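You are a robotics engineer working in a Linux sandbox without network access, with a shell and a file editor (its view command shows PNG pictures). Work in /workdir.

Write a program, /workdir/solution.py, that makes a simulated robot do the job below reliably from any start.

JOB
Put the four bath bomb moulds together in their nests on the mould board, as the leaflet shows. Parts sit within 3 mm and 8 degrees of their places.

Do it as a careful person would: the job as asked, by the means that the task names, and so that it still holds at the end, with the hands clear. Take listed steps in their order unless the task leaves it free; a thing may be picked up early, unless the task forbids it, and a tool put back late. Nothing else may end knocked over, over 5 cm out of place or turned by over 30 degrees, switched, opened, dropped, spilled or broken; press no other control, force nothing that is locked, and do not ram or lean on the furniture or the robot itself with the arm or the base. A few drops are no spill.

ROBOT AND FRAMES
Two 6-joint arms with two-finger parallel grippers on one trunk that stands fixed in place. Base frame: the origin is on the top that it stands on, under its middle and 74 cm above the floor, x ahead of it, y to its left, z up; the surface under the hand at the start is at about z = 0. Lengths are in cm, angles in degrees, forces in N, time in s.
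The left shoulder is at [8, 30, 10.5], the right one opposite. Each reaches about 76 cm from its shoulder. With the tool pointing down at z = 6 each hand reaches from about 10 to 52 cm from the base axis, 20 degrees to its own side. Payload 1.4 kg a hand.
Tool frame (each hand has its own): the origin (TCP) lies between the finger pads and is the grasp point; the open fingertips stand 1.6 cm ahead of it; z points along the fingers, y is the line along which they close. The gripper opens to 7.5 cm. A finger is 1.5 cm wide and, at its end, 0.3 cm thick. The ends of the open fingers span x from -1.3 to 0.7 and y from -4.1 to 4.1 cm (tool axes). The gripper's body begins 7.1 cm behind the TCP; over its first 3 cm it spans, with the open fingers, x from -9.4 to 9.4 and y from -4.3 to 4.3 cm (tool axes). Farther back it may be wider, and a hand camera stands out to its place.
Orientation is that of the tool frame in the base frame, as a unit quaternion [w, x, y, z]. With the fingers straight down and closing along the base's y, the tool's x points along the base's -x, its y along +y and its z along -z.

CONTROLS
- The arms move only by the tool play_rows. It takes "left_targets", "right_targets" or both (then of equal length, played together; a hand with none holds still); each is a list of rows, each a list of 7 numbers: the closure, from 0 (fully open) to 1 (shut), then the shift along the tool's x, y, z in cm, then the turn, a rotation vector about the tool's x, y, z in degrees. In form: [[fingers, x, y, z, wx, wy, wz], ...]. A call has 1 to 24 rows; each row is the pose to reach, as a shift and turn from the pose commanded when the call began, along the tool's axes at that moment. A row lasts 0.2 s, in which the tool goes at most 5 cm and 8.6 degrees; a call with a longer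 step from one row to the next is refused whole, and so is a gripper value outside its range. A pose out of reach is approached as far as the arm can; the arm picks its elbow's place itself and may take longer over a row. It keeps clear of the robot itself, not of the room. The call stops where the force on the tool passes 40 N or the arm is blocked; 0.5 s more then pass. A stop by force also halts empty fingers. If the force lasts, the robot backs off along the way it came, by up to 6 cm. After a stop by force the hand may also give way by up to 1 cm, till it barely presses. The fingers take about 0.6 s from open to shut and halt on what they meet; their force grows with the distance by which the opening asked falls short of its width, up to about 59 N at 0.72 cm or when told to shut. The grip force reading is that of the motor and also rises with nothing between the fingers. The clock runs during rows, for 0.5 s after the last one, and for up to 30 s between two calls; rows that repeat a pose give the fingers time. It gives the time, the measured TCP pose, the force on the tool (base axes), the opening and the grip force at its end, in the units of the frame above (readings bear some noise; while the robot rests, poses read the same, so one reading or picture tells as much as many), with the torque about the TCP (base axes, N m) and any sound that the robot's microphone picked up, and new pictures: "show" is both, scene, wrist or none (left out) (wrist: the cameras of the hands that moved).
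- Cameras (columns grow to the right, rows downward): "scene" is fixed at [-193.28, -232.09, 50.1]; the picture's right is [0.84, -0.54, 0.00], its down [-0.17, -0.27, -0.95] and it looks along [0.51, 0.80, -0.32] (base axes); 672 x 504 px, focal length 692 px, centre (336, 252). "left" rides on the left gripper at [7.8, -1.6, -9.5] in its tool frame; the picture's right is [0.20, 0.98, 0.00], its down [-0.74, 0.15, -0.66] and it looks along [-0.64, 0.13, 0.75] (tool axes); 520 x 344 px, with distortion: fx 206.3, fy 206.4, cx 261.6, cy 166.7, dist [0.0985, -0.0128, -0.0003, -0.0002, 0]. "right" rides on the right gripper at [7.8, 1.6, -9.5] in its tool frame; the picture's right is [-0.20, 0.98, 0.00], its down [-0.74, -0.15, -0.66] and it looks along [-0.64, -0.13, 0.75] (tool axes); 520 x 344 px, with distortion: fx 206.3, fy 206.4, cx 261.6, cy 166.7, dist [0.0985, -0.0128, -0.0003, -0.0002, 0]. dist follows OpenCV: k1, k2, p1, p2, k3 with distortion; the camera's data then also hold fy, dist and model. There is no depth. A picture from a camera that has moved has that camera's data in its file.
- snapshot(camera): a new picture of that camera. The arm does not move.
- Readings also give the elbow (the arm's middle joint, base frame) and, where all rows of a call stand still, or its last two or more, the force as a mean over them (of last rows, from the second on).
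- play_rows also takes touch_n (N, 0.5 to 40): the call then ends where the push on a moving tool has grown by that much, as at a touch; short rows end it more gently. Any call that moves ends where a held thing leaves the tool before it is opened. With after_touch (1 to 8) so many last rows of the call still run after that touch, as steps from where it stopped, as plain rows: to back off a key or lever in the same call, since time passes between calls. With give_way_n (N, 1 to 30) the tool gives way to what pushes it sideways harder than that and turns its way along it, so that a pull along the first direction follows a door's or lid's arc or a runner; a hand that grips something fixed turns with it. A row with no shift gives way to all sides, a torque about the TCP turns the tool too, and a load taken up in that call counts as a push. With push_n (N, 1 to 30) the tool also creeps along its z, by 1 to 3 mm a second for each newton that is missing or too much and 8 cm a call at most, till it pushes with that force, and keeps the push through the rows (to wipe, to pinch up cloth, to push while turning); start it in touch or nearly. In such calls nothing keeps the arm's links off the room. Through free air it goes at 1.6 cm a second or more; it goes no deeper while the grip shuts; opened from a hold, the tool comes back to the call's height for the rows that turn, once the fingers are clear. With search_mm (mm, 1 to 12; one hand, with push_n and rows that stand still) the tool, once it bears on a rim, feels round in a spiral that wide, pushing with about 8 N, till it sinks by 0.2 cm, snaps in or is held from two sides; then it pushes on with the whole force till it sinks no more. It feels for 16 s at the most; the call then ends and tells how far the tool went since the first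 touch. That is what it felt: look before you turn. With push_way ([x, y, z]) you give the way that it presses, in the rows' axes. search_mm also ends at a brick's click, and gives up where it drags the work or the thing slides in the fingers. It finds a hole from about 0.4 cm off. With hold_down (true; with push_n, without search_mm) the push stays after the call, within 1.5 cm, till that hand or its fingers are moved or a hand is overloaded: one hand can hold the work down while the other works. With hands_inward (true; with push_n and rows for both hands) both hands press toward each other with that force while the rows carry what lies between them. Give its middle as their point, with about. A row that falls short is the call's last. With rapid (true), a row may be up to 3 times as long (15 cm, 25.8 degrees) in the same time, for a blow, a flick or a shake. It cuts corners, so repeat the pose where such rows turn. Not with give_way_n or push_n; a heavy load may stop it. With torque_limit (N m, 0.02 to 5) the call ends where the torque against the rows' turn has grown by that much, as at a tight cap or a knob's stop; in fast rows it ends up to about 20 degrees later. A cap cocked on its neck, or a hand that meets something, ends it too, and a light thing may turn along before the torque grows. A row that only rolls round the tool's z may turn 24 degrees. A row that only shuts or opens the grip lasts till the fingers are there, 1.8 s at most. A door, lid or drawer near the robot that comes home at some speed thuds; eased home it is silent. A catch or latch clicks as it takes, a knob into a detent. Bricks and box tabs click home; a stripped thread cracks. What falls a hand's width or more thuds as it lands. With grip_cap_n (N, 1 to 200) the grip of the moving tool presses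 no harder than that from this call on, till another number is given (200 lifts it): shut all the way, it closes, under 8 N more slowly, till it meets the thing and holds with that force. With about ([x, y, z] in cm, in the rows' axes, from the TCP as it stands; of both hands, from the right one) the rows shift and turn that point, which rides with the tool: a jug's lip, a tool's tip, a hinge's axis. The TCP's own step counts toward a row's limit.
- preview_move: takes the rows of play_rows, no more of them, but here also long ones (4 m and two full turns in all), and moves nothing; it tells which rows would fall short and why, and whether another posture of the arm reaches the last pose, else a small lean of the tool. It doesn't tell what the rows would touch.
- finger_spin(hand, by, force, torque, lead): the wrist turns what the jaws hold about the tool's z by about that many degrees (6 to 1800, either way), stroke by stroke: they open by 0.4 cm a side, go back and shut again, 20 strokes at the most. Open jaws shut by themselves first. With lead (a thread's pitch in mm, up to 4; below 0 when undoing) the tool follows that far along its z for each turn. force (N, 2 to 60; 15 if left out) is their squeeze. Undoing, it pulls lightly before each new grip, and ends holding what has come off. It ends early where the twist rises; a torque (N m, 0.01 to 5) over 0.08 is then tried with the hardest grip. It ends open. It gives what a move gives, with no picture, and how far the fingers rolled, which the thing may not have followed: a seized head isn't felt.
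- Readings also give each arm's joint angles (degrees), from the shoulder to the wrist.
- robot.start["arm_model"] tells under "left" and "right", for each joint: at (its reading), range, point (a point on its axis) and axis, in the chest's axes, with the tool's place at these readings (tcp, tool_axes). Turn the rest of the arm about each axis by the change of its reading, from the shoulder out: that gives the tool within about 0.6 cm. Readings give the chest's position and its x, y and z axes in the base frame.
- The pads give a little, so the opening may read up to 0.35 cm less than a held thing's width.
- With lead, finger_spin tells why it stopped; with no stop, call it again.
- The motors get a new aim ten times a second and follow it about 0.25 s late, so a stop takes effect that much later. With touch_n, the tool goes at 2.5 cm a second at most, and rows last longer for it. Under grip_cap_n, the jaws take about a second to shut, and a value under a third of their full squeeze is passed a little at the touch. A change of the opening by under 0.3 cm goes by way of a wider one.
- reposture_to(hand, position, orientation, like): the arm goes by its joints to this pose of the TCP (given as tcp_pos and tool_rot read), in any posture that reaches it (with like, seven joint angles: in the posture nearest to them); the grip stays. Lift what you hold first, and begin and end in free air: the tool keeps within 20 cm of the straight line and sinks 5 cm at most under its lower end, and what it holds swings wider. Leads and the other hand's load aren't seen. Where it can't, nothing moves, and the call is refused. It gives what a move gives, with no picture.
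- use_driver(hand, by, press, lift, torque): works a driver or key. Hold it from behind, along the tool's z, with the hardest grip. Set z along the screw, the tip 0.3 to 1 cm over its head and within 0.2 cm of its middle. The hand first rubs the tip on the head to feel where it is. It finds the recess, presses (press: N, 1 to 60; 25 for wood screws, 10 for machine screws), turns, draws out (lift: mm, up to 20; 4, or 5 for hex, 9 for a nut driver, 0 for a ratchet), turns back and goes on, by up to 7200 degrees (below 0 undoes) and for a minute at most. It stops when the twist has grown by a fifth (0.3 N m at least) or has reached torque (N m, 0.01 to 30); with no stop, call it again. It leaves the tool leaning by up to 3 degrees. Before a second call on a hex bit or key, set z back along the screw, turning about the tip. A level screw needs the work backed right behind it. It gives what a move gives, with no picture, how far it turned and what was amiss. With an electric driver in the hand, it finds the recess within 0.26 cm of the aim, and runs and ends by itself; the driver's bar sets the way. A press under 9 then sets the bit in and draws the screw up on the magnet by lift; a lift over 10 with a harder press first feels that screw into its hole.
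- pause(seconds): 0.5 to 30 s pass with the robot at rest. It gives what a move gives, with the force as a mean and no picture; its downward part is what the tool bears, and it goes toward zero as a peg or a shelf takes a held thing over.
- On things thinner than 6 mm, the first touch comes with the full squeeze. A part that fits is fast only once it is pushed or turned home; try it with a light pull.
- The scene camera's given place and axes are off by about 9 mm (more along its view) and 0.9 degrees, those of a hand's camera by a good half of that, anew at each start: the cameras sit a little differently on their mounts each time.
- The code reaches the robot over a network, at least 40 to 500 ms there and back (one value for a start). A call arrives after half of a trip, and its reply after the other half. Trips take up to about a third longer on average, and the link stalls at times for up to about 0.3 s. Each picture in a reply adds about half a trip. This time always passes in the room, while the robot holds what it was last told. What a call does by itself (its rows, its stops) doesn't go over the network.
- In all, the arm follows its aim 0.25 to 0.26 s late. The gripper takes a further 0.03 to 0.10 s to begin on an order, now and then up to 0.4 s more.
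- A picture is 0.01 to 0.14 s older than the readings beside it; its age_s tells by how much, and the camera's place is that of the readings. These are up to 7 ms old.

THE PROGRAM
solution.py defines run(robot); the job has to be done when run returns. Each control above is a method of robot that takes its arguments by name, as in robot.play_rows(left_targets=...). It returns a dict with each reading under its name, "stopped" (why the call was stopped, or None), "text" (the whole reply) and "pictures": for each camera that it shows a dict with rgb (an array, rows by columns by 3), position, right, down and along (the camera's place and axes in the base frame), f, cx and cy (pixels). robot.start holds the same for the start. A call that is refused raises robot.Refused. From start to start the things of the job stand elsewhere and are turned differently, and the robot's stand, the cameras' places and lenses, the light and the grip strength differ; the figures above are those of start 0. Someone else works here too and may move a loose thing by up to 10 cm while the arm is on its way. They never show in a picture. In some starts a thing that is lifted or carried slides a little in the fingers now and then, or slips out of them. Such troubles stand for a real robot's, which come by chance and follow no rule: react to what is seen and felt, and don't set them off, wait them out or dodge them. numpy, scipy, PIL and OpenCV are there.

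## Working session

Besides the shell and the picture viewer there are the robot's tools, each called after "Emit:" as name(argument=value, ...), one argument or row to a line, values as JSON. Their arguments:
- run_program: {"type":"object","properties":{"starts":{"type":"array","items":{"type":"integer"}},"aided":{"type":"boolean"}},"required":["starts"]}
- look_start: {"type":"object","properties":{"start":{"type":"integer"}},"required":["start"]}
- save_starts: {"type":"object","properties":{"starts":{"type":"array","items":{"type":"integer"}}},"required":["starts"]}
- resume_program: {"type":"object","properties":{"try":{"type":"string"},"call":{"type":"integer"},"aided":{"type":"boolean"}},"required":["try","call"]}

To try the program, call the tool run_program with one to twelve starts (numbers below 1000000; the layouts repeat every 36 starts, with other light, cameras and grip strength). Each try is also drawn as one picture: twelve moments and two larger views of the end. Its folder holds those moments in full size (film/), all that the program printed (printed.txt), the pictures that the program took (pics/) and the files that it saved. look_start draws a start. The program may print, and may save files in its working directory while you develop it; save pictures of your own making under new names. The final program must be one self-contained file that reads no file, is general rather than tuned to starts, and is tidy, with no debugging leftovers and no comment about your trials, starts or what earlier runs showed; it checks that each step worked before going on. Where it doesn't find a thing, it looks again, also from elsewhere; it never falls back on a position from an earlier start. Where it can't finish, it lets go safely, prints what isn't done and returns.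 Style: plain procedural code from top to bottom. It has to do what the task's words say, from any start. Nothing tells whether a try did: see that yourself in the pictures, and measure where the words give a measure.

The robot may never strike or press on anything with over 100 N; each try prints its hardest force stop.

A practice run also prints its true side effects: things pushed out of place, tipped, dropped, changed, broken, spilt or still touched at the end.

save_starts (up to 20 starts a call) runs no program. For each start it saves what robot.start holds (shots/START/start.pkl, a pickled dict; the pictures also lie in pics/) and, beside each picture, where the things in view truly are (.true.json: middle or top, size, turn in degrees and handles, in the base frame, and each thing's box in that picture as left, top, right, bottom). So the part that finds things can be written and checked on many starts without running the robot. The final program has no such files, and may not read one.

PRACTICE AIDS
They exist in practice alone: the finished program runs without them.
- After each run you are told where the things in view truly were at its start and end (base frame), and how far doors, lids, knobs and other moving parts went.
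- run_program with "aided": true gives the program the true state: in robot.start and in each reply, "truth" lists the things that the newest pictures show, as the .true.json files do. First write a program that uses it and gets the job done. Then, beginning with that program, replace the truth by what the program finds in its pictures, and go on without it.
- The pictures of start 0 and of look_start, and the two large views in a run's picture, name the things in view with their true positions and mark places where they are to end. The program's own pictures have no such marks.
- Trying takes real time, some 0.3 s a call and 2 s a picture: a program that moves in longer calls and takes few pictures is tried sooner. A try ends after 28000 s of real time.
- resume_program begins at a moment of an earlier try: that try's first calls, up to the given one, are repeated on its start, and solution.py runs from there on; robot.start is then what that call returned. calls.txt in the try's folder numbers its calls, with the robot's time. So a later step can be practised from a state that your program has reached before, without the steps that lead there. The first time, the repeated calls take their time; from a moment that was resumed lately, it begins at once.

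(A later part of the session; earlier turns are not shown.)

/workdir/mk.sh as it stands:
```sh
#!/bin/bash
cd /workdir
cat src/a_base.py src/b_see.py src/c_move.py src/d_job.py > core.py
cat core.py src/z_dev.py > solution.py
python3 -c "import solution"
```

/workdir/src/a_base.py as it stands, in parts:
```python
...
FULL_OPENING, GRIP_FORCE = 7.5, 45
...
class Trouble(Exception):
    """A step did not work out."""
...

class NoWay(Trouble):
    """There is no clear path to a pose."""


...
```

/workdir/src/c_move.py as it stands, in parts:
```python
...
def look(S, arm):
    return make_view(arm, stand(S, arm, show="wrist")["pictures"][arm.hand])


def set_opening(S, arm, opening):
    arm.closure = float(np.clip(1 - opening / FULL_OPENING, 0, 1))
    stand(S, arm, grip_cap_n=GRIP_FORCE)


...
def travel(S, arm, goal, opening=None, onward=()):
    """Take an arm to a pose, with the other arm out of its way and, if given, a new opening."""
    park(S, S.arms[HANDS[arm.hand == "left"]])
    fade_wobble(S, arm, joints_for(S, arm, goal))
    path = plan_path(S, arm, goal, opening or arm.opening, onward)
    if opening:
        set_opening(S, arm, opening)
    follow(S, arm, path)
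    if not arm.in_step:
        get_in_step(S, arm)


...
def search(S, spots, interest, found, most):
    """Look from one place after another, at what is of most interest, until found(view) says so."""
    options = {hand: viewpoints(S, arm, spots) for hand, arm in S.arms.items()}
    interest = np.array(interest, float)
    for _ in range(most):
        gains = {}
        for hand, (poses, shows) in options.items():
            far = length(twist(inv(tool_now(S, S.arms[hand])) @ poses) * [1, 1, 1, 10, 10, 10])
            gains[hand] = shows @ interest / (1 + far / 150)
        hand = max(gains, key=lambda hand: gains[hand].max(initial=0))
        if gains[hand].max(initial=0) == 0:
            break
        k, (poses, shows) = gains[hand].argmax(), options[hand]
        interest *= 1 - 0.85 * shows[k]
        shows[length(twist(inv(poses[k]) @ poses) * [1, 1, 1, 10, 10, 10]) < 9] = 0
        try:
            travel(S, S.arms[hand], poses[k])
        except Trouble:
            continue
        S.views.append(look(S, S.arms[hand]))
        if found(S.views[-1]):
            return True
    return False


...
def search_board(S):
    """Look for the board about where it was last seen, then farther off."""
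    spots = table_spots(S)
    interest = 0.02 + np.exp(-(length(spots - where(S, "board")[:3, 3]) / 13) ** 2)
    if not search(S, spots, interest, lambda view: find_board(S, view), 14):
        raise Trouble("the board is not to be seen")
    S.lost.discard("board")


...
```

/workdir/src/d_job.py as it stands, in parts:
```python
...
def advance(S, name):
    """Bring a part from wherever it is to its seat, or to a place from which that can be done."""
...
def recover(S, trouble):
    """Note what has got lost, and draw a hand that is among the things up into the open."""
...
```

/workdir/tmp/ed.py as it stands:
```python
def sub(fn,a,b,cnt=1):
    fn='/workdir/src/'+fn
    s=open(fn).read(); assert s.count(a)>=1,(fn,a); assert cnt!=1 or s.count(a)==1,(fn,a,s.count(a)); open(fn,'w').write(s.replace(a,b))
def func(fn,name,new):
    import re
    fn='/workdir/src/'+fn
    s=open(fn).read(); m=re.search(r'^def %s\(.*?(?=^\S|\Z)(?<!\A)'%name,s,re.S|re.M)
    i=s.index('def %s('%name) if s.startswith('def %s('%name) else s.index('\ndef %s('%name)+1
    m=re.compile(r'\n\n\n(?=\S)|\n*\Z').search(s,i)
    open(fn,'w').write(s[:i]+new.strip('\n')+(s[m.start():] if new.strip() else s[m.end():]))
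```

```bash
cd /workdir; cat src/d_job.py; cat src/z_dev.py
```

```text
# ---------------------------------------------------------------- planning grasps

def grasps_of(name):
    """Tool poses in a part's frame, each with the part's width there, an opening and a cost.

    For tight places there are grasps with a narrow opening, and with the hand banked to one side.
    """
    family, kind = name.split()
    outline = SHAPES[name].prisms[2 if kind == "plunger" else 0][0]
    if kind == "plunger" or family == "round":
        lines = [(angle, 0) for angle in range(0, 180, 15)]
    else:
        lines = {"heart": [(41, 0), (-41, 0), (0, 0.4), (90, 1), (17, 1.2), (-17, 1.2), (67, 1.6), (-67, 1.6)],
                 "hexagon": [(30 * k, 1.6 * (k % 2 == 0)) for k in range(6)],
                 "star": [(72 * k, 0) for k in range(5)]}[family]
    depth, spare, bank = {"base": (0.8, 2.2, 8), "plunger": (1.15, 3.6, 12)}.get(kind, (2.2, 2.2, 12))
    styles = [(spare, 0, 0), (1.1, 0, 0.7), (1.5, rad(bank), 2), (1.5, -rad(bank), 2)]
    rows = []
    for angle, cost in lines:
        axes = turn(2, rad(angle))[:2, :2]
        across, along = (outline @ axes).T
        ends = [along[across > across.max() - 0.04], along[across < across.min() + 0.04]]
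        centre = axes @ [(across.max() + across.min()) / 2, (max(map(min, ends)) + min(map(max, ends))) / 2]
        if kind == "plunger" or family == "round":
            centre = outline.mean(0)
        for side, lean, (spare, bank, extra) in product((90, -90), rad(LEANS), styles):
            G = flat(0, 0, 0, rad(angle + side)) @ pose(turn(0, bank)) @ hand_pose((0, 0, 0), 0, lean)
            pad, tips = apply(G, [(-0.15, 0, 1.6 - depth / 2)])[0], apply(G, FINGER_POINTS[:2] * (1, 0, 1))
            G[:3, 3] = (*(centre - pad[:2]), HEIGHT[kind] - depth - tips[:, 2].min())
            rows.append((G, np.ptp(across), min(np.ptp(across) + spare, FULL_OPENING),
                         cost + extra + ((lean - rad(14)) / rad(28)) ** 2))
    return Record(**dict(zip(("poses", "widths", "openings", "costs"), map(np.array, zip(*rows)))), depth=depth)


GRASPS = {name: grasps_of(name) for name in ORDER}


def backed_off(T, rise):
    """Tool poses drawn back, between straight up and along the fingers, until they are higher by rise."""
    way = np.array([0, 0, 0.6]) - T[..., :3, 2]
    return pose(t=way * rise / way[..., 2:]) @ T


def kin_of(name):
    return [other for other in ORDER if family_of(other) == family_of(name)]


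def beside(S, name):
    """The things that the fingers come close to when they grip a part."""
    return ["board"] + kin_of(name) if S.things[name].on == "board" else [name]


def pick_costs(S, arm, name, T):
    """For tool poses at a part: how awkward it is to get there with open fingers."""
    grasps = GRASPS[name]
    return (pose_costs(S, arm, T, grasps.openings, beside(S, name))
            + 0.5 * pose_costs(S, arm, backed_off(T, grasps.depth + 2.5), grasps.openings, beside(S, name)))


def holder_of(name):
    """The part that another one goes over or into, if any."""
    family, kind = name.split()
    tube = family + (" sleeve" if family + " sleeve" in ORDER else " cup")
    return {"sleeve": family + " base", "plunger": tube}.get(kind)


def seat_of(name):
    """A part's place in the board's frame, and how high above it the part begins to engage."""
    rest, entry = 0, HEIGHT["base"] if kind_of(name) == "sleeve" else RIM_TOP - BOARD_TOP
    if kind_of(name) == "plunger":
        rest, entry = HEIGHT["base"], HEIGHT["sleeve"] - HEIGHT["base"]
    return flat(*NEST[family_of(name)], BOARD_TOP + rest), entry


def turns_of(name):
    return flat(0, 0, 0, np.arange(SYMMETRY[family_of(name)]) * period_of(name))


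def seat_costs(S, arm, name, grasps):
    """For each grasp and each of the part's like turns: how awkward it is to seat it."""
    seat, entry = seat_of(name)
    T = where(S, "board") @ seat @ turns_of(name) @ grasps[:, None]
    opening = GRASPS[name].widths.max() + 1.2
    skip = ["board"] + kin_of(name)
    return (pose_costs(S, arm, T, opening, skip) + pose_costs(S, arm, raised(T, entry + 1.5), opening, skip)) * 0.7


def plain_cells(S, view, xs, ys):
    """Which cells of the table a picture shows to be bare, and which it shows at all."""
    grey = cv2.GaussianBlur(view.image.mean(2), (0, 0), 1.0)
    slope = np.hypot(*np.gradient(np.log(grey + 20)))
    busy = ((slope > 0.022) | (length(view.chroma) > 0.05)).astype(np.uint8)
    busy, shown = from_above(S, view, cv2.dilate(busy, np.ones((5, 5))), xs, ys, 0.0)
    return shown & (busy == 0), shown


def free_spots(S, name):
    """Bare places on the table, well away from everything else, to set a part down."""
    xs, ys = np.arange(10, 46, 0.5), np.arange(-40, 40, 0.5) + S.leaflet[1, 3]
    disc = cv2.getStructuringElement(cv2.MORPH_ELLIPSE, (15, 15))
    bare = np.any([cv2.erode(plain_cells(S, view, xs, ys)[0].astype(np.uint8), disc, borderValue=0)
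                   for view in S.views], 0)
    spots = vector(*np.meshgrid(xs, ys), 0.0)[::3, ::3][bare[::3, ::3]]
    posts = [post for other, thing in S.things.items() if other not in ("board", name) and thing.on not in HANDS
             for post in posts_of(S, other)] + [(0, 0, 8, 9)] + [(*arm.base[:2], 10, 9) for arm in S.arms.values()]
    gaps = [post_gaps(spots, posts + S.shunned), hull_gaps(spots, apply(S.leaflet, box_corners((0, -21, -9), (20, 21, 9)))),
            hull_gaps(spots, apply(where(S, "board"), box_corners((-9, -9, -9), (9, 9, 9)))) + 1]
    chosen = []
    for spot in spots[np.argsort(-np.min(gaps, 0))][:np.sum(np.min(gaps, 0) > 5)]:
        if all(length(spot - other) > 4 for other in chosen):
            chosen.append(spot)
    return np.reshape(chosen, (-1, 3))


def rest_costs(S, name, rests):
    """For poses of a part on the table: how awkward it is to bring it from there to its seat."""
    grasps, best = GRASPS[name], np.full(rests.shape[:-2], np.inf)
    for arm in S.arms.values():
        costs = grasps.costs + seat_costs(S, arm, name, grasps.poses).min(1)
        for k in np.argsort(costs)[:24]:
            if costs[k] < np.inf:
                T = rests @ grasps.poses[k]
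                best = np.minimum(best, costs[k] + 1.5 * pose_costs(S, arm, T, grasps.openings[k], [name]))
    return best


def rests_for(S, name):
    spots = free_spots(S, name)
    rests = flat(spots[:, :1], spots[:, 1:2], 0.1, rad(np.arange(0, 360, 30))).reshape(-1, 4, 4)
    return rests, rest_costs(S, name, rests)


def plan_moves(S, name):
    """Arms and grasps that bring a part to its seat or else to a better place, the best first."""
    grasps, plans, picks = GRASPS[name], [], {}
    for hand, arm in S.arms.items():
        picks[hand] = grasps.costs + pick_costs(S, arm, name, where(S, name) @ grasps.poses)
        picks[hand] += [2 * S.failed.count((name, hand, k)) for k in range(len(grasps.costs))]
        costs = picks[hand] + seat_costs(S, arm, name, grasps.poses).min(1)
        plans += [Record(cost=costs[k], arm=arm, grasp=k, rest=None) for k in np.argsort(costs)[:20]]
    yield from sorted((plan for plan in plans if plan.cost <= 3), key=lambda plan: plan.cost)
    plans = [plan for plan in plans if plan.cost > 3]
    rests, onward = rests_for(S, name)
    for hand, arm in S.arms.items():
        for k in np.argsort(picks[hand])[:20]:
            if picks[hand][k] < np.inf and len(rests):
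                costs = onward + 1.5 * pose_costs(S, arm, rests @ grasps.poses[k], grasps.openings[k], [name])
                plans.append(Record(cost=picks[hand][k] + costs.min() + 2, arm=arm, grasp=k,
                                    rest=rests[costs.argmin()]))
    yield from sorted((plan for plan in plans if plan.cost < np.inf), key=lambda plan: plan.cost)


# ---------------------------------------------------------------- picking

def on_board(S):
    return ["board"] + [name for name, thing in S.things.items() if thing.on == "board"]


def move_thing(S, name, on, spread):
    """Note that a part, where it is now, has passed to a hand, the board or the table."""
    under = tool_now(S, S.arms[on]) if on in HANDS else where(S, "board") if on == "board" else np.eye(4)
    set_thing(S, name, on, inv(under) @ where(S, name), spread)


def approach(S, name):
    """Take a hand over a part by the best plan that there is a way for, with less room to spare if need be."""
    grasps = GRASPS[name]
    for S.slack in (0, 0.3, 0.6):
        for plan in plan_moves(S, name):
            T = where(S, name) @ grasps.poses[plan.grasp]
            try:
                travel(S, plan.arm, backed_off(T, grasps.depth + 2.5), grasps.openings[plan.grasp], [T])
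                return plan
            except NoWay:
                continue
    raise Trouble("no grasp brings the %s to its nest" % name)


def see_part(S, arm, name):
    """Look whether a part that is not held is still there, or near by, and what stands around it."""
    view = look(S, arm)
    if S.things[name].on == "board":
        seen = observe(S, view, on_board(S))
    else:
        S.views.append(view)
        seen = find_parts(S, view, [name])
        find_parts(S, view, [other for other in ORDER if other != name and other not in S.done], 0.85)
    if name not in seen:
        raise Lost(name)


def pick(S, name):
    """Go over a part, check by sight that all is as planned, grip it and lift it."""
    grasps = GRASPS[name]
    for _ in range(4):
        plan, planned = approach(S, name), where(S, name)
        arm, G = plan.arm, grasps.poses[plan.grasp]
        S.failed.append((name, arm.hand, plan.grasp))
        see_part(S, arm, name)
        change = twist(inv(planned) @ where(S, name))
        room = clearance(S, arm, inverse(arm, where(S, name) @ G), arm.opening, beside(S, name))[0]
        if length(change[:3]) < 1.5 and length(change[3:]) < rad(12) and room > -0.25:
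            break
        S.failed.pop()
    else:
        raise Trouble("the %s does not keep its place" % name)
    creep(S, arm, backed_off(where(S, name) @ G, grasps.depth + 0.6), 0.2, 2)
    if name not in observe(S, look(S, arm), [name]):
        raise Lost(name)
    creep(S, arm, where(S, name) @ G, 0.1, 3)
    set_opening(S, arm, 0)
    stand(S, arm)
    if not -0.7 < arm.opening - grasps.widths[plan.grasp] < 0.4:
        set_opening(S, arm, grasps.openings[plan.grasp])
        raise Lost(name)
    lift = seat_of(name)[1] + 1 if S.things[name].on == "board" else 2.0
    move_thing(S, name, arm.hand, (0.25, 0.15, 2, 5))
    arm.held, arm.attempts = name, 0
    creep(S, arm, raised(tool_now(S, arm), lift), 0.3, 1)
    see_load(S, arm, look(S, arm))
    S.failed.pop()
    return plan


def check_grip(arm):
    if arm.opening < 1:
        raise Trouble("the %s has left the fingers" % arm.held)


def see_load(S, arm, view):
    """Measure how the part sits in the fingers."""
    name = arm.held
    check_grip(arm)
    T = own_pose(S, name)
    guesses = [(arm.hand, T, (0.3, 0.3, 4, 6))]
    guesses += [(arm.hand, pose(turn(1, rad(swing)), (0, 0, slide)) @ T, (0.4, 0.4, 6, 6))
                for slide, swing in ((0.6, 0), (0, 14), (0, -14), (0.6, 14), (0.6, -14), (0, 28), (0, -28))]
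    if not (locate(S, view, name, guesses[:1], (12, 8, 5, 3, 3, 2, 2), 0.7)
            or locate(S, view, name, guesses, (16, 12, 8, 5, 3, 3, 2, 2), 0.55)):
        raise Trouble("the %s does not show in the fingers" % name)


# ---------------------------------------------------------------- placing

def carry(S, arm, T, tolerance, tries, free=True):
    """Creep until the held part is at T."""
    creep(S, arm, T, tolerance, tries, own_pose(S, arm.held), free)
    check_grip(arm)


def see_work(S, arm):
    """One picture of the held part and the board, which shows how they stand to each other."""
    view, name = look(S, arm), arm.held
    check_grip(arm)
    loosen(S, name, (0.015, 0.015, 0.15, 0.15))
    loosen(S, "board", (0.01, 0, 0, 0.03))
    seen = observe(S, view, on_board(S) + [name])
    if name not in seen:
        see_load(S, arm, view)
    if not set(seen) - {name}:
        if not (find_board(S, view) and observe(S, view, on_board(S) + [name])):
            raise Lost("board")


def off_seat(S, name):
    """A part's pose as seen from its seat."""
    return inv(where(S, "board") @ seat_of(name)[0]) @ where(S, name)


def turned_by(name, T):
    """How far a part at T is turned from the nearest of the turns in which it looks alike."""
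    return wrap(yaw_of(T), period_of(name)) * (family_of(name) != "round")


def goal_of(S, name, height, toward_holder=1.0):
    """A part's pose at a height over its seat, drawn a share of the way to where its holder stands."""
    now, holder = off_seat(S, name), holder_of(name)
    T = off_seat(S, holder) if holder else np.eye(4)
    yaw = yaw_of(now) - turned_by(name, now) + toward_holder * turned_by(name, T)
    return where(S, "board") @ seat_of(name)[0] @ flat(*(toward_holder * T[:2, 3]), height, yaw)


def miss_of(S, name, goal):
    """How far a part's bottom outline is off to the side of a goal."""
    T = inv(goal) @ where(S, name)
    return length(T[:2, 3]) + 2 * abs(turned_by(name, T))


def hover(S, arm, name):
    """Bring the held part over its seat, wherever the board turns out to be."""
    seat, entry = seat_of(name)
    for _ in range(4):
        costs = seat_costs(S, arm, name, inv(own_pose(S, name))[None])[0]
        if costs.min() == np.inf:
            raise Trouble("this grasp does not reach the nest of the %s" % name)
        T = where(S, "board") @ seat @ turns_of(name)[costs.argmin()] @ inv(own_pose(S, name))
        over, board = raised(T, entry + np.arange(4, 1, -0.5)), where(S, "board")
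        travel(S, arm, over[np.argmax(pose_costs(S, arm, over, arm.opening, kin_of(name)) < np.inf)], None, [T])
        see_work(S, arm)
        change = twist(inv(board) @ where(S, "board"))
        if length(change[:3]) < 1.5 and length(change[3:]) < rad(8):
            return
    raise Trouble("the board does not keep its place")


def lower_past(S, arm, name, edge, toward_holder):
    """Line the held part up just over an edge and lower it past. Where it catches, try a little to one side."""
    for shift in ((0, 0), (0, 0), (0.14, 0), (-0.14, 0), (0, 0.14), (0, -0.14)):
        aside = pose(t=tool_now(S, arm)[:3, :2] @ shift * (1, 1, 0))
        for _ in range(3):
            carry(S, arm, aside @ goal_of(S, name, edge + 0.3, toward_holder), 0.07, 3)
            see_work(S, arm)
            if miss_of(S, name, aside @ goal_of(S, name, edge, toward_holder)) < 0.11:
                break
        carry(S, arm, aside @ goal_of(S, name, edge - 0.55, toward_holder), 0, 1, False)
        if off_seat(S, name)[2, 3] > edge - 0.25:
            carry(S, arm, aside @ goal_of(S, name, max(edge - 0.9, -0.3), toward_holder), 0, 1, False)
        if off_seat(S, name)[2, 3] < edge - 0.25:
            return
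    raise Trouble("the %s does not go in" % name)


def let_go(S, arm, on):
    """Open the fingers a little and draw them out over the part."""
    name = arm.held
    move_thing(S, name, on, (0.15, 0.1, 1.5, 3))
    arm.held = None
    set_opening(S, arm, arm.opening + 1.3)
    stand(S, arm)
    creep(S, arm, backed_off(tool_now(S, arm), GRASPS[name].depth + 2.5), 0.5, 1)


def insert(S, arm, name):
    """Bring the held part over its seat, line it up by sight, lower it and let go."""
    entry, holder = seat_of(name)[1], holder_of(name)
    hover(S, arm, name)
    carry(S, arm, goal_of(S, name, entry + 1.2), 0.2, 1)
    see_work(S, arm)
    lower_past(S, arm, name, entry, 1)
    if holder:
        loosen(S, holder, (0.06, 0, 0, 1))
    if kind_of(name) == "sleeve":
        lower_past(S, arm, name, RIM_TOP - BOARD_TOP, 0.2)
    if kind_of(name) == "plunger":
        for height in np.linspace(entry - 0.5, 0.05, 4)[1:]:
            carry(S, arm, goal_of(S, name, height), 0, 1, False)
            if off_seat(S, name)[2, 3] > height + 0.6:
                break
    see_work(S, arm)
    if off_seat(S, name)[2, 3] > 0.45 or tilt_of(off_seat(S, name)) > rad(5):
        raise Trouble("the %s does not go down" % name)
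    let_go(S, arm, "board")


def is_seated(S, name):
    T = off_seat(S, name)
    return length(T[:2, 3]) < 0.27 and abs(T[2, 3]) < 0.27 and abs(turned_by(name, T)) < rad(6) and tilt_of(T) < rad(4)


def note_seated(S, name):
    """A seated part stands level at the height of its seat."""
    T = off_seat(S, name)
    set_thing(S, name, "board", seat_of(name)[0] @ flat(*T[:2, 3], 0, yaw_of(T)), (0.08, 0.01, 0.1, 1.5))
    S.done.append(name)


def set_down(S, arm, name, rest):
    """Stand the held part on the table, having looked that the place is bare."""
    T = rest @ inv(own_pose(S, name))
    over = raised(T, np.arange(7, 2, -1.0))
    travel(S, arm, over[np.argmax(pose_costs(S, arm, over, arm.opening) < np.inf)], None, [T])
    view = look(S, arm)
    if arm.attempts < 5:
        see_load(S, arm, view)
    view.free &= cv2.dilate(silhouette(arm.lens, name, in_camera(S, view, name)).astype(np.uint8),
                            np.ones((17, 17))) == 0
    bare, shown = plain_cells(S, view, *(rest[:2, 3:] + np.arange(-2.5, 2.6, 0.5)))
    if (shown & ~bare).sum() > 25 and arm.attempts < 7:
        S.shunned.append((*rest[:2, 3], 0, 9))
        raise Trouble("the place for the %s is taken" % name)
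    carry(S, arm, raised(rest, 1.2), 0.2, 2)
    carry(S, arm, rest, 0.1, 2, False)
    let_go(S, arm, "table")


def put_away(S, arm):
    """Stand the held part on a bare place from which it can be picked afresh."""
    name = arm.held
    rests, costs = rests_for(S, name)
    if len(rests):
        costs = np.minimum(costs, 20) + 1.5 * pose_costs(S, arm, rests @ inv(own_pose(S, name)), arm.opening + 1.3)
    if costs.min(initial=np.inf) == np.inf:
        raise Trouble("there is no place to put the %s down" % name)
    set_down(S, arm, name, rests[costs.argmin()])


# ---------------------------------------------------------------- the job

def advance(S, name):
    """Bring a part from wherever it is to its seat, or to a place from which that can be done."""
    if "board" in S.lost:
        search_board(S)
    arm = S.arms.get(S.things[name].on) if name in S.things else None
    if arm is None:
        S.slack = 0
        if (name in S.lost or name not in S.things) and not search_parts(S, [name]):
            raise Trouble("the %s is not to be seen" % name)
        if S.things[name].on == "board" and is_seated(S, name):
            return note_seated(S, name)
        plan = pick(S, name)
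        arm = plan.arm
        if plan.rest is not None:
            return set_down(S, arm, name, plan.rest)
    arm.attempts += 1
    if arm.attempts > 3:
        return put_away(S, arm)
    insert(S, arm, name)
    see_part(S, arm, name)
    if is_seated(S, name):
        note_seated(S, name)


def recover(S, trouble):
    """Note what has got lost, and draw a hand that is among the things up into the open."""
    if isinstance(trouble, Lost):
        S.lost.add(trouble.args[0])
    for arm in S.arms.values():
        if arm.held:
            stand(S, arm)
        if arm.held and arm.opening < 1:
            S.lost.add(arm.held)
            set_thing(S, arm.held, "table", flat(*where(S, arm.held)[:2, 3], 0), (5, 0, 0, 0))
            arm.held = None
        T = tool_now(S, arm)
        if arm.held and length(off_seat(S, arm.held)[:2, 3]) < 2:
            rise = seat_of(arm.held)[1] + 1.5 - off_seat(S, arm.held)[2, 3]
        else:
            rise = min(9 - T[2, 3], 3)
        if rise > 0:
            creep(S, arm, raised(T, rise) if arm.held else backed_off(T, rise), 0.5, 1)


def put_in_place(S, name):
    """Keep at a part until it is seated. Tells whether it is."""
    for _ in range(12):
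        try:
            advance(S, name)
        except Trouble as trouble:
            print("%s: %s" % (name, "lost sight of the %s" % trouble if isinstance(trouble, Lost) else trouble))
            try:
                recover(S, trouble)
            except Trouble:
                pass
        if name in S.done:
            return True
    return False


def run(robot):
    S = new_world(robot)
    survey(S)
    study_board(S)
    for view in S.views:
        find_parts(S, view, ORDER, 0.85)
    missing = [name for name in ORDER if name not in S.things]
    if missing:
        search_parts(S, missing)
    find_leaflet(S, S.views)
    for name in ORDER:
        if not put_in_place(S, name):
            break
    for arm in S.arms.values():
        park(S, arm)


# ================================================================ development hooks
import pickle, time, sys, traceback
np.set_printoptions(precision=2, suppress=True, linewidth=200)
DEV = Record(log=None, calls=[], truth={}, S=None, t0=time.time(), n=0, fits=[], fresh=set(), shots={}, open=None, last=None)


def say(*a):
    print('[%d]' % len(DEV.calls), *a, file=DEV.log, flush=True)


class Proxy:
    def __init__(self, robot):
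        self.r, self.start, self.Refused = robot, robot.start, robot.Refused
        self.note(robot.start)

    def note(self, reply):
        if reply.get('pictures'):
            DEV.fresh = set()
        for t in reply.get('truth') or []:
            o = DEV.truth.get(t['name'])
            if o and DEV.S and 'hose' not in t['name'] and (length(np.subtract(o['centre'], t['centre'])) > .5 or abs(o.get('tilt', 0) - t.get('tilt', 0)) > 8) and t['name'].replace(' mould', '') not in [a.held for a in DEV.S.arms.values()] + [DEV.last]:
                say('MOVED', t['name'], o['centre'], o.get('yaw'), '->', t['centre'], t.get('yaw'), t.get('tilt'))
            DEV.truth[t['name']] = t
            DEV.fresh.add(t['name'])

    def __getattr__(self, name):
        def call(**k):
            if DEV.open is not None:
                DEV.shots[DEV.open]['after'], DEV.open = snap(DEV.S), None
            try:
                reply = getattr(self.r, name)(**k)
            except self.Refused as e:
                DEV.calls.append((name, k, str(e)))
                say('REFUSED', name, e)
                raise
            keep = dict(reply)
            keep['pictures'] = {c: dict(p, rgb=cv2.imencode('.png', p['rgb'])[1]) for c, p in (reply.get('pictures') or {}).items()}
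            keep['aim'] = {h: a.aim for h, a in DEV.S.arms.items()}
            DEV.calls.append((name, k, keep))
            self.note(reply)
            if name == 'preview_move':
                return reply
            if reply.get('stopped'):
                say('STOPPED', reply['stopped'])
            for line in reply['text'].split('\n'):
                if 'sound' in line or 'heard' in line or 'short' in line:
                    say('TEXT', line[:200])
            return reply
        return call


def true_pose(name):
    key = 'mould board' if name == 'board' else name.replace(' ', ' mould ')
    t = DEV.truth.get(key)
    if not t or key not in DEV.fresh:
        return None
    T = flat(*t['centre'][:2], t['foot_top_z'][0], rad(t['yaw']))
    return T @ flat(0, -.08 if 'sleeve' in name else -.15, 0) if 'star' in name else T


def compare(S, name):
    W = true_pose(name)
    if W is None or name not in S.things:
        return ''
    E = where(S, name)
    if S.things[name].on != 'table' and true_pose('board') is not None:
        W, E = inv(true_pose('board')) @ W, inv(where(S, 'board')) @ E
    return 'err %s' % np.r_[E[:3, 3] - W[:3, 3], np.degrees(wrap(yaw_of(E) - yaw_of(W), period_of(name))) * ('round' not in name)]


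def hook(name, after=None, before=None):
    f = globals()[name]

    def g(*a, **k):
        if before:
            before(*a, **k)
        r = f(*a, **k)
        if after:
            after(r, *a, **k)
        return r
    globals()[name] = g


def fits():
    r = DEV.fits[-3:]
    DEV.fits = []
    return ' | '.join(r)


def short(n):
    return n if n == 'board' else n[:3] + n.split()[1][0]


def rel(S, name):
    T = inv(where(S, 'board') @ seat_of(name)[0]) @ where(S, name)
    return 'rel %s' % np.r_[T[:3, 3], np.degrees([tilt_of(T), wrap(yaw_of(T), period_of(name))])]


def snap(S):
    return dict(things={n: dict(vars(t)) for n, t in S.things.items()}, state=S.state.copy(), cov=S.cov.copy(), done=list(S.done), leaflet=S.leaflet,
                arms={h: {k: v for k, v in vars(a).items() if k != 'lens'} for h, a in S.arms.items()})


def looked(view, S, arm):
    DEV.open = len(DEV.calls)
    DEV.shots[DEV.open] = dict(hand=arm.hand, before=snap(S), after=snap(S), truth={k: DEV.truth[k] for k in DEV.fresh}, by=sys._getframe(2).f_code.co_name)


hook('look', looked)
hook('new_world', lambda r, *a: setattr(DEV, 'S', r))
hook('fit_edges', lambda r, *a: DEV.fits.append('s%d ' % r.surprise + ' '.join('%s %d/%d' % (short(n), v[0], 100 * v[1]) for n, v in r.fits.items() if v[0] >= 25)))
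hook('find_board', lambda r, S, v: say('find_board', v.arm.hand, r, compare(S, 'board'), fits()))
hook('find_leaflet', lambda r, S, v: say('leaflet', r, r and (S.leaflet[:2, 3], round(np.degrees(yaw_of(S.leaflet)), 1))))
hook('find_parts', lambda r, S, v, w, *a: say('find_parts', [(short(n), where(S, n)[:3, 3], compare(S, n)) for n in r] if len(w) == 1 else [short(n) for n in r], fits() if len(w) == 1 else fits()[:0]))
hook('observe', lambda r, S, v, names, *a: say('  obs', '' if r else 'NONE', compare(S, names[-1]), rel(S, names[-1]) if len(names) > 1 else '', ' | '.join(dict.fromkeys(fits().split(' | ')))))
hook('see_load', lambda r, S, arm, v: say('  load', arm.held, 'w %.2f' % arm.opening, fits()))
hook('approach', lambda r, S, name: say('PLAN', name, r.arm.hand, 'cost %.2f' % r.cost, 'slack', S.slack, 'polar', to_polar(r.arm, where(S, name) @ GRASPS[name].poses[r.grasp])[:5] * [57.3, 1, 1, 57.3, 57.3], 'rest', None if r.rest is None else r.rest[:2, 3]))
hook('is_seated', lambda r, S, name: say('SEATED' if r else 'NOT SEATED', name, rel(S, name)))
hook('recover', before=lambda S, t: say('TROUBLE', repr(t), traceback.format_exc().count('File'), [l.split(' in ')[-1] for l in traceback.format_exc().split('\n') if 'File' in l and not l.endswith(' g')]))
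hook('carry', lambda r, S, arm, T, tol, tries, free=True: say('    carry', 'h %.2f' % off_seat(S, arm.held)[2, 3], 'miss', where(S, arm.held)[:3, 3] - T[:3, 3], 'F', DEV.calls[-1][2].get(arm.hand + '_contact_force'), '' if free else 'push'))
hook('kept_from', lambda r, S, arm, q: r.any() and say('GUARD', np.flatnonzero(r), len(r)))
hook('let_go', before=lambda S, arm, on: setattr(DEV, 'last', arm.held))
hook('search', before=lambda *a: say('SEARCH'))
_run = run


def run(robot):
    DEV.log = open('log.txt', 'w')
    DEV.calls, DEV.t0, DEV.shots, DEV.open, DEV.truth = [], time.time(), {}, None, {}
    try:
        _run(Proxy(robot))
    except Exception:
        say(traceback.format_exc())
        print(traceback.format_exc()[-400:])
    S = DEV.S
    print('\n'.join(l[:150] for l in open('log.txt').read().split('\n') if 'MOVED' in l or 'STOPPED' in l)[:900])
    print('done', len(S.done), 'calls', len(DEV.calls), 'real', round(time.time() - DEV.t0), 'cpu', round(time.process_time()))
    for h, arm in S.arms.items():
        say(h, np.degrees(S.state[arm.slot][:9]), S.state[arm.slot][9:12], np.degrees(S.state[arm.slot][12:15]))
    pickle.dump(dict(start=robot.start, calls=DEV.calls, shots=DEV.shots), open('calls.pkl', 'wb'))
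```

```bash
cd /workdir; cat tmp/ed.py; cat rp.py; cat lg.sh; cat ov.py; cat lay.py; ls runs
```

```text
def sub(fn,a,b,cnt=1):
    fn='/workdir/src/'+fn
    s=open(fn).read(); assert s.count(a)>=1,(fn,a); assert cnt!=1 or s.count(a)==1,(fn,a,s.count(a)); open(fn,'w').write(s.replace(a,b))
def func(fn,name,new):
    import re
    fn='/workdir/src/'+fn
    s=open(fn).read(); m=re.search(r'^def %s\(.*?(?=^\S|\Z)(?<!\A)'%name,s,re.S|re.M)
    i=s.index('def %s('%name) if s.startswith('def %s('%name) else s.index('\ndef %s('%name)+1
    m=re.compile(r'\n\n\n(?=\S)|\n*\Z').search(s,i)
    open(fn,'w').write(s[:i]+new.strip('\n')+(s[m.start():] if new.strip() else s[m.end():]))
# replay a recorded run offline; keeps snapshots of the world at every picture
import pickle,sys,copy,importlib.util,cv2,numpy as np,os,io
def load(path,name='sol'):
    sp=importlib.util.spec_from_file_location(name,path);m=importlib.util.module_from_spec(sp);sp.loader.exec_module(m);return m
class End(BaseException): pass
class Fake:
    class Refused(Exception): pass
    def __init__(s,D,stop): s.D=D;s.start=D['start'];s.i=0;s.stop=stop
    def __getattr__(s,name):
        def call(**k):
            if s.i>=min(len(s.D['calls']),s.stop): raise End
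            n,kk,r=s.D['calls'][s.i]
            if n!=name or set(k)!=set(kk):
                print('diverged at',s.i+1)
                if 'show' in k:
                    while 'show' not in s.D['calls'][s.i][1]: s.i+=1
                else: s.i-=1
            n,kk,r=s.D['calls'][s.i];s.i+=1
            if isinstance(r,str): raise s.Refused(r)
            r=dict(r);r['pictures']={c:dict(p,rgb=cv2.imdecode(p['rgb'],1)) for c,p in r['pictures'].items()}
            return r
        return call
def snap(S):
    T=copy.copy(S);T.robot=None;T.arms={h:copy.copy(a) for h,a in S.arms.items()};T.things=dict(S.things);T.state=S.state.copy();T.cov=S.cov.copy();T.done=list(S.done);T.views=list(S.views);T.failed=list(S.failed);return T
def replay(folder,stop=10**9,src=None,keep=None):
    m=load(src or folder+'/solution.py');D=pickle.load(open(folder+'/calls.pkl','rb'));F=Fake(D,stop);shots={};cur=[]
    m.DEV.log=io.StringIO();look=m.look;play=m.play
    def close():
        if cur: cur.pop().after=snap(m.DEV.S)
    def pl(*a,**k):
        close();return play(*a,**k)
    def lk(S,arm):
        v=look(S,arm)
        if keep is None or F.i in keep:
            r=m.Record(before=snap(S),view=copy.copy(v),truth=dict(m.DEV.truth),fresh=set(m.DEV.fresh));r.view.arm=r.before.arms[arm.hand];shots[F.i]=r;cur.append(r)
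        return v
    m.look=lk;m.play=pl
    try: m._run(m.Proxy(F))
    except End: pass
    except Exception as e: print('ended',repr(e))
    close();return m,shots
def overlay(m,S,view,names=None,sc=4,box=None,about=None,marks=True):
    im=cv2.resize(view.rgb,None,fx=sc,fy=sc,interpolation=cv2.INTER_CUBIC);view=copy.copy(view);view.arm=S.arms[view.arm.hand]
    for n in names or S.things:
        if n not in S.things or not marks: continue
        e=m.visible_edges(S,view,n,S.state);o=e.outline
        for u,b in zip(m.pixels(view.arm.lens,m.apply(m.in_camera(S,view,n),e.points)),o):
            cv2.circle(im,tuple(int(round(x)) for x in (u+.5)*sc-.5),1,(0,255,0) if b else (0,128,255),-1)
    if box:
        c=m.pixels(view.arm.lens,m.apply(m.in_camera(S,view,about),[(0,0,1.5)]))[0]*sc
        im=cv2.getRectSubPix(im,(box,box),(float(int(c[0])),float(int(c[1]))))
    return np.ascontiguousarray(im[::-1,::-1])
def sheet(ims,cols,fn='/workdir/tmp/m.png'):
    H=max(i.shape[0] for i in ims);W=max(i.shape[1] for i in ims)
    ims=[np.pad(i,((0,H-i.shape[0]),(0,W-i.shape[1]),(0,0))) for i in ims]
    while len(ims)%cols: ims.append(ims[0]*0)
    cv2.imwrite(fn,np.vstack([np.hstack(ims[i:i+cols]) for i in range(0,len(ims),cols)])[...,::-1])

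_R={}
def shot(m,folder,i,when='before'):
    """world and view at picture call i of a run, rebuilt with module m"""
    if folder not in _R:
        _R.clear();D=pickle.load(open(folder+'/calls.pkl','rb'));_R[folder]=D,m.new_world(m.Record(start=D['start']))
    D,S0=_R[folder];sh=D['shots'][i];d=sh[when];S=snap(S0)
    S.things={n:m.Record(**t) for n,t in d['things'].items()};S.state=d['state'].copy();S.cov=d['cov'].copy();S.done=list(d['done']);S.leaflet=d['leaflet']
    for h,a in S.arms.items(): vars(a).update(d['arms'][h])
    p=D['calls'][i-1][2]['pictures'][sh['hand']];v=m.make_view(S.arms[sh['hand']],dict(p,rgb=cv2.imdecode(p['rgb'],1)));v.truth=sh['truth'];v.by=sh['by']
    return S,v
def run_of(folder): return pickle.load(open(folder+'/calls.pkl','rb'))
#!/bin/bash
# lg.sh run from to [pattern]
grep -v "find_board\|find_parts \[\]" /workdir/runs/$1*/log.txt | awk -F'[][]' -v a=${2:-0} -v b=${3:-99999} '$2>=a && $2<=b' | grep -E "${4:-.}" | sed 's/  */ /g; s/\([ [-]\)0\./\1./g' | cut -c1-${W:-170}
import numpy as np,cv2
def ov(m,S,v,names,sc=3):
    im=cv2.resize(v.rgb,None,fx=sc,fy=sc,interpolation=cv2.INTER_CUBIC)
    for n in names:
        e=m.visible_edges(S,v,n,S.state);C=m.in_camera(S,v,n)
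        if not len(e.points): continue
        sp,no,su=m.match_edges(v,n,C,e,2);er=m.edge_errors(v.arm.lens,C,e.points,sp,no)[0]
        for u,x,s in zip(m.pixels(v.arm.lens,m.apply(C,e.points)),er,su):
            cv2.circle(im,tuple(int(round(x)) for x in (u+.5)*sc-.5),1+(sc>3),(0,255,0) if s>.2 and abs(x)<.8 else (255,0,0) if s>.2 and x>0 else (0,0,255) if s>.2 else (255,0,255),-1)
    return np.ascontiguousarray(im[::-1,::-1])
# offline planning over all layouts with the true places
import json,glob,pickle,sys,numpy as np,time
import core as m
np.set_printoptions(precision=0,suppress=True,linewidth=200)
def world(s):
    T={}
    for f in glob.glob(f'shots/{s}/pics/*.true.json'):
        for t in json.load(open(f))['things']: T[t['name']]=t
    d=pickle.load(open(f'shots/{s}/start.pkl','rb'))
    if 'arm_model' not in d: d['arm_model']=pickle.load(open('runs/007_start9/calls.pkl','rb'))['start']['arm_model']
    S=m.new_world(m.Record(start=d))
    for n in ('board',)+m.ORDER:
        t=T.get('mould board' if n=='board' else n.replace(' ',' mould '))
        if t and 'foot_top_z' in t: m.set_thing(S,n,'table',m.flat(*t['centre'][:2],t['foot_top_z'][0],m.rad(t['yaw'])),(0,0,0,0))
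    if 'mould leaflet' in T: c=T['mould leaflet']['centre']
    elif 'sleeve pan' in T: c=np.add(T['sleeve pan']['centre'],(20.5,-23.5,0))
    else: c=(52.9,round((T['mould board']['centre'][1]+9)/10)*10-9)
    S.leaflet=m.flat(c[0]-10,c[1],0)
    for a in S.arms.values(): a.q=a.aim=m.inverse(a,m.from_polar(a,m.home_of(a)))
    return S,T
if __name__=='__main__':
  for s in map(int,sys.argv[1:]) if sys.argv[1:] else range(36):
    S,T=world(s);out=[]
    for n in m.ORDER:
        if n not in S.things: out.append(n+' ?');continue
        g=m.GRASPS[n];best=(np.inf,);pk=np.inf
        for h,arm in S.arms.items():
            p=g.costs+m.pick_costs(S,arm,n,m.where(S,n)@g.poses);c=p+m.seat_costs(S,arm,n,g.poses).min(1);pk=min(pk,p.min())
            if c.min()<best[0]: best=(c.min(),h,c.argmin())
        if best[0]>3.5: out.append('%s %s direct %.1f pick %.1f'%(n,m.where(S,n)[:2,3],best[0],pk))
        m.set_thing(S,n,'board',m.seat_of(n)[0],(0,0,0,0))
    print(s,m.where(S,'board')[:2,3],'; '.join(out))
002_start1
004_start0
005_start2
005_start9
006_start9
007_start9
008_start16
009_start0
010_start0
011_start20
011_start9
012_start20
013_start9
```

```bash
cd /workdir/tmp; cat > p1.py <<'EOF'
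from ed import *
sub('a_base.py','''class NoWay(Trouble):''','''class Missing(Trouble):
    """A search for a thing came to nothing."""


class NoWay(Trouble):''')
sub('d_job.py','''            raise Trouble("the %s is not to be seen" % name)''','''            raise Missing("the %s is not to be seen" % name)''')
sub('c_move.py','''        raise Trouble("the board is not to be seen")''','''        raise Missing("the board is not to be seen")''')
sub('c_move.py','''            travel(S, S.arms[hand], poses[k])
        except Trouble:
            continue
        S.views.append(look(S, S.arms[hand]))''','''            travel(S, S.arms[hand], poses[k], None if S.arms[hand].held else FULL_OPENING)
        except Trouble:
            continue
        S.views.append(look(S, S.arms[hand]))''')
sub('c_move.py','''    if opening:
        set_opening(S, arm, opening)
''','''    if opening and abs(opening - arm.opening) > 0.1:
        set_opening(S, arm, opening)
''')
func('d_job.py','put_in_place','''
def put_in_place(S, name):
    """Keep at a part until it is seated. Tells whether it is."""
    patience = 14
    while patience > 0 and name not in S.done:
        patience -= 1
        try:
            advance(S, name)
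        except Trouble as trouble:
            print("%s: %s" % (name, "lost sight of the %s" % trouble if isinstance(trouble, Lost) else trouble))
            patience -= 5 * isinstance(trouble, Missing)
            with suppress(Trouble):
                recover(S, trouble)
    return name in S.done
''')
sub('a_base.py','import re\n','import re\nfrom contextlib import suppress\n')
EOF
python3 p1.py; cd ..; ./mk.sh
```

```text
(no output)
```

Emit:
run_program(
  starts=[1],
  aided=true,
)

```text
start 1: the program ran to its end; ended at 714 s after 481 calls; force stops 0; side effects: m star plunger is still touched; picture: runs/014_start1/film.png
truly, at the start (base frame, cm): mould board middle [27.6, -28.4, 0.9], turned -92.0 degrees; heart mould base middle [53.6, -4.0, 0.7], turned 120.0 degrees; heart mould sleeve middle [14.9, -50.7, 2.2], turned 13.0 degrees; heart mould plunger middle [49.1, -58.3, 2.7], turned -25.0 degrees; star mould base middle [25.0, -68.2, 0.7], turned 145.0 degrees; star mould sleeve middle [29.5, 10.3, 2.2], turned -150.0 degrees; star mould plunger middle [9.5, -2.0, 2.7], turned 109.0 degrees; round mould cup middle [29.6, -11.7, 2.6], turned -123.0 degrees; round mould plunger middle [31.5, -44.7, 3.1], turned -136.0 degrees; hexagon mould cup middle [29.3, -53.0, 2.6], turned 150.0 degrees; hexagon mould plunger middle [39.0, -6.1, 3.1], turned -89.0 degrees; blue hose plug middle [37.2, 29.5, 4.5], turned -90.0 degrees; red hose plug middle [37.2, 34.0, 4.5], turned -90.0 degrees; blue air hose middle [27.6, 25.5, 1.5]; blue hose plug middle [37.2, 21.5, 4.5], turned -90.0 degrees; yellow hose plug middle [37.2, 38.5, 4.5], turned -90.0 degrees
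truly, at the end (base frame, cm): mould board middle [27.6, -28.4, 0.9], turned -92.0 degrees; heart mould sleeve middle [32.0, -24.2, 3.4], turned -92.0 degrees; heart mould plunger middle [49.1, -58.3, 2.7], turned -25.0 degrees; star mould base middle [31.7, -33.0, 1.9], turned -164.0 degrees; star mould sleeve middle [31.6, -32.9, 3.4], turned 124.0 degrees; star mould plunger middle [9.5, -1.7, 5.0], turned 109.0 degrees; round mould cup middle [23.7, -24.0, 3.4], turned 144.0 degrees; round mould plunger middle [23.7, -24.0, 5.3], turned -108.0 degrees; hexagon mould cup middle [23.4, -32.5, 3.4], turned -152.0 degrees; sleeve pan middle [32.4, -5.5, 0.6], turned -90.0 degrees; bath bomb press middle [47.1, 38.0, 14.4], turned -90.0 degrees; ball cage middle [24.9, -5.0, -32.7], turned -78.0 degrees
star plunger: there is no clear way for the right arm
star plunger: there is no clear way for the right arm
star plunger: there is no clear way for the right arm
star plunger: there is no clear way for the right arm
star plunger: there is no clear way for the right arm
star plunger: there is no clear way for the right arm
star plunger: there is no clear way for the right arm
star plunger: there is no clear way for the right arm
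star plunger: there is no clear way for the right arm
star plunger: there is no clear way for the right arm
star plunger: there is no clear way for the right arm
star plunger: there is no clear way for the right arm
star plunger: there is no clear way for the right arm
star plunger: there is no clear way for the right arm
S, arm)
    ~~~~^^^^^^^^
  File "solution.py", line 1173, in park
    follow(S, arm, plan_path(S, arm, from_polar(arm, home_of(arm)), arm.opening))
                   ~~~~~~~~~^^^^^^^^^^^^^^^^^^^^^^^^^^^^^^^^^^^^^^^^^^^^^^^^^^^^
  File "solution.py", line 1098, in plan_path
    raise NoWay("there is no clear way for the %s arm" % arm.hand)
<run_path>.NoWay: there is no clear way for the right arm


done 8 calls 481 real 1176 cpu 91
```

```bash
cd /workdir; W=200 ./lg.sh 014 290 481 | head -120
```

```text
[290] GUARD [20] 24
[291] GUARD [18] 24
[292] GUARD [20] 24
[293] GUARD [20] 24
[294] GUARD [20] 24
[295] GUARD [20] 24
[296] GUARD [19] 24
[297] GUARD [19] 24
[298] GUARD [20] 24
[299] GUARD [19] 24
[299] TROUBLE NoWay('there is no clear way for the right arm') 6 ['put_in_place', 'advance', 'insert', 'hover', 'travel', 'plan_path']
[301] GUARD [20] 24
[302] GUARD [20] 24
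[303] GUARD [20] 24
[304] GUARD [20] 24
[305] GUARD [18] 24
[306] GUARD [20] 24
[307] GUARD [20] 24
[308] GUARD [20] 24
[309] GUARD [20] 24
[310] GUARD [20] 24
[311] GUARD [19] 24
[312] GUARD [19] 24
[312] TROUBLE NoWay('there is no clear way for the right arm') 6 ['put_in_place', 'advance', 'insert', 'hover', 'travel', 'plan_path']
[314] GUARD [20] 24
[315] GUARD [20] 24
[316] GUARD [20] 24
[317] GUARD [20] 24
[318] GUARD [18] 24
[319] GUARD [20] 24
[320] GUARD [20] 24
[321] GUARD [20] 24
[322] GUARD [20] 24
[323] GUARD [20] 24
[324] GUARD [19] 24
[325] GUARD [19] 24
[325] TROUBLE NoWay('there is no clear way for the right arm') 6 ['put_in_place', 'advance', 'insert', 'hover', 'travel', 'plan_path']
[327] GUARD [15] 24
[328] GUARD [15] 24
[329] GUARD [16] 24
[330] GUARD [15] 24
[331] GUARD [15] 24
[332] GUARD [15] 24
[333] GUARD [15] 24
[334] GUARD [16] 24
[335] GUARD [16] 24
[336] GUARD [16] 24
[337] GUARD [16] 24
[338] GUARD [16] 24
[338] TROUBLE NoWay('there is no clear way for the right arm') 6 ['put_in_place', 'advance', 'put_away', 'set_down', 'travel', 'plan_path']
[340] GUARD [15] 24
[341] GUARD [15] 24
[342] GUARD [16] 24
[343] GUARD [15] 24
[344] GUARD [15] 24
[345] GUARD [15] 24
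[346] GUARD [15] 24
[347] GUARD [16] 24
[348] GUARD [16] 24
[349] GUARD [16] 24
[350] GUARD [16] 24
[351] GUARD [16] 24
[351] TROUBLE NoWay('there is no clear way for the right arm') 6 ['put_in_place', 'advance', 'put_away', 'set_down', 'travel', 'plan_path']
[353] GUARD [15] 24
[354] GUARD [15] 24
[355] GUARD [16] 24
[356] GUARD [15] 24
[357] GUARD [15] 24
[358] GUARD [15] 24
[359] GUARD [15] 24
[360] GUARD [16] 24
[361] GUARD [16] 24
[362] GUARD [16] 24
[363] GUARD [16] 24
[364] GUARD [16] 24
[364] TROUBLE NoWay('there is no clear way for the right arm') 6 ['put_in_place', 'advance', 'put_away', 'set_down', 'travel', 'plan_path']
[366] GUARD [15] 24
[367] GUARD [15] 24
[368] GUARD [16] 24
[369] GUARD [15] 24
[370] GUARD [15] 24
[371] GUARD [15] 24
[372] GUARD [15] 24
[373] GUARD [16] 24
[374] GUARD [16] 24
[375] GUARD [16] 24
[376] GUARD [16] 24
[377] GUARD [16] 24
[377] TROUBLE NoWay('there is no clear way for the right arm') 6 ['put_in_place', 'advance', 'put_away', 'set_down', 'travel', 'plan_path']
[379] GUARD [15] 24
[380] GUARD [15] 24
[381] GUARD [16] 24
[382] GUARD [15] 24
[383] GUARD [15] 24
[384] GUARD [15] 24
[385] GUARD [15] 24
[386] GUARD [16] 24
[387] GUARD [16] 24
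[388] GUARD [16] 24
[389] GUARD [16] 24
[390] GUARD [16] 24
[390] TROUBLE NoWay('there is no clear way for the right arm') 6 ['put_in_place', 'advance', 'put_away', 'set_down', 'travel', 'plan_path']
[392] GUARD [15] 24
[393] GUARD [15] 24
[394] GUARD [16] 24
[395] GUARD [15] 24
[396] GUARD [15] 24
[397] GUARD [15] 24
[398] GUARD [15] 24
[399] GUARD [16] 24
[400] GUARD [16] 24
[401] GUARD [16] 24
[402] GUARD [16] 24
[403] GUARD [16] 24
[403] TROUBLE NoWay('there is no clear way for the right arm') 6 ['put_in_place', 'advance', 'put_away', 'set_down', 'travel', 'plan_path']
[405] GUARD [15] 24
[406] GUARD [15] 24
[407] GUARD [16] 24
[408] GUARD [15] 24
[409] GUARD [15] 24
```

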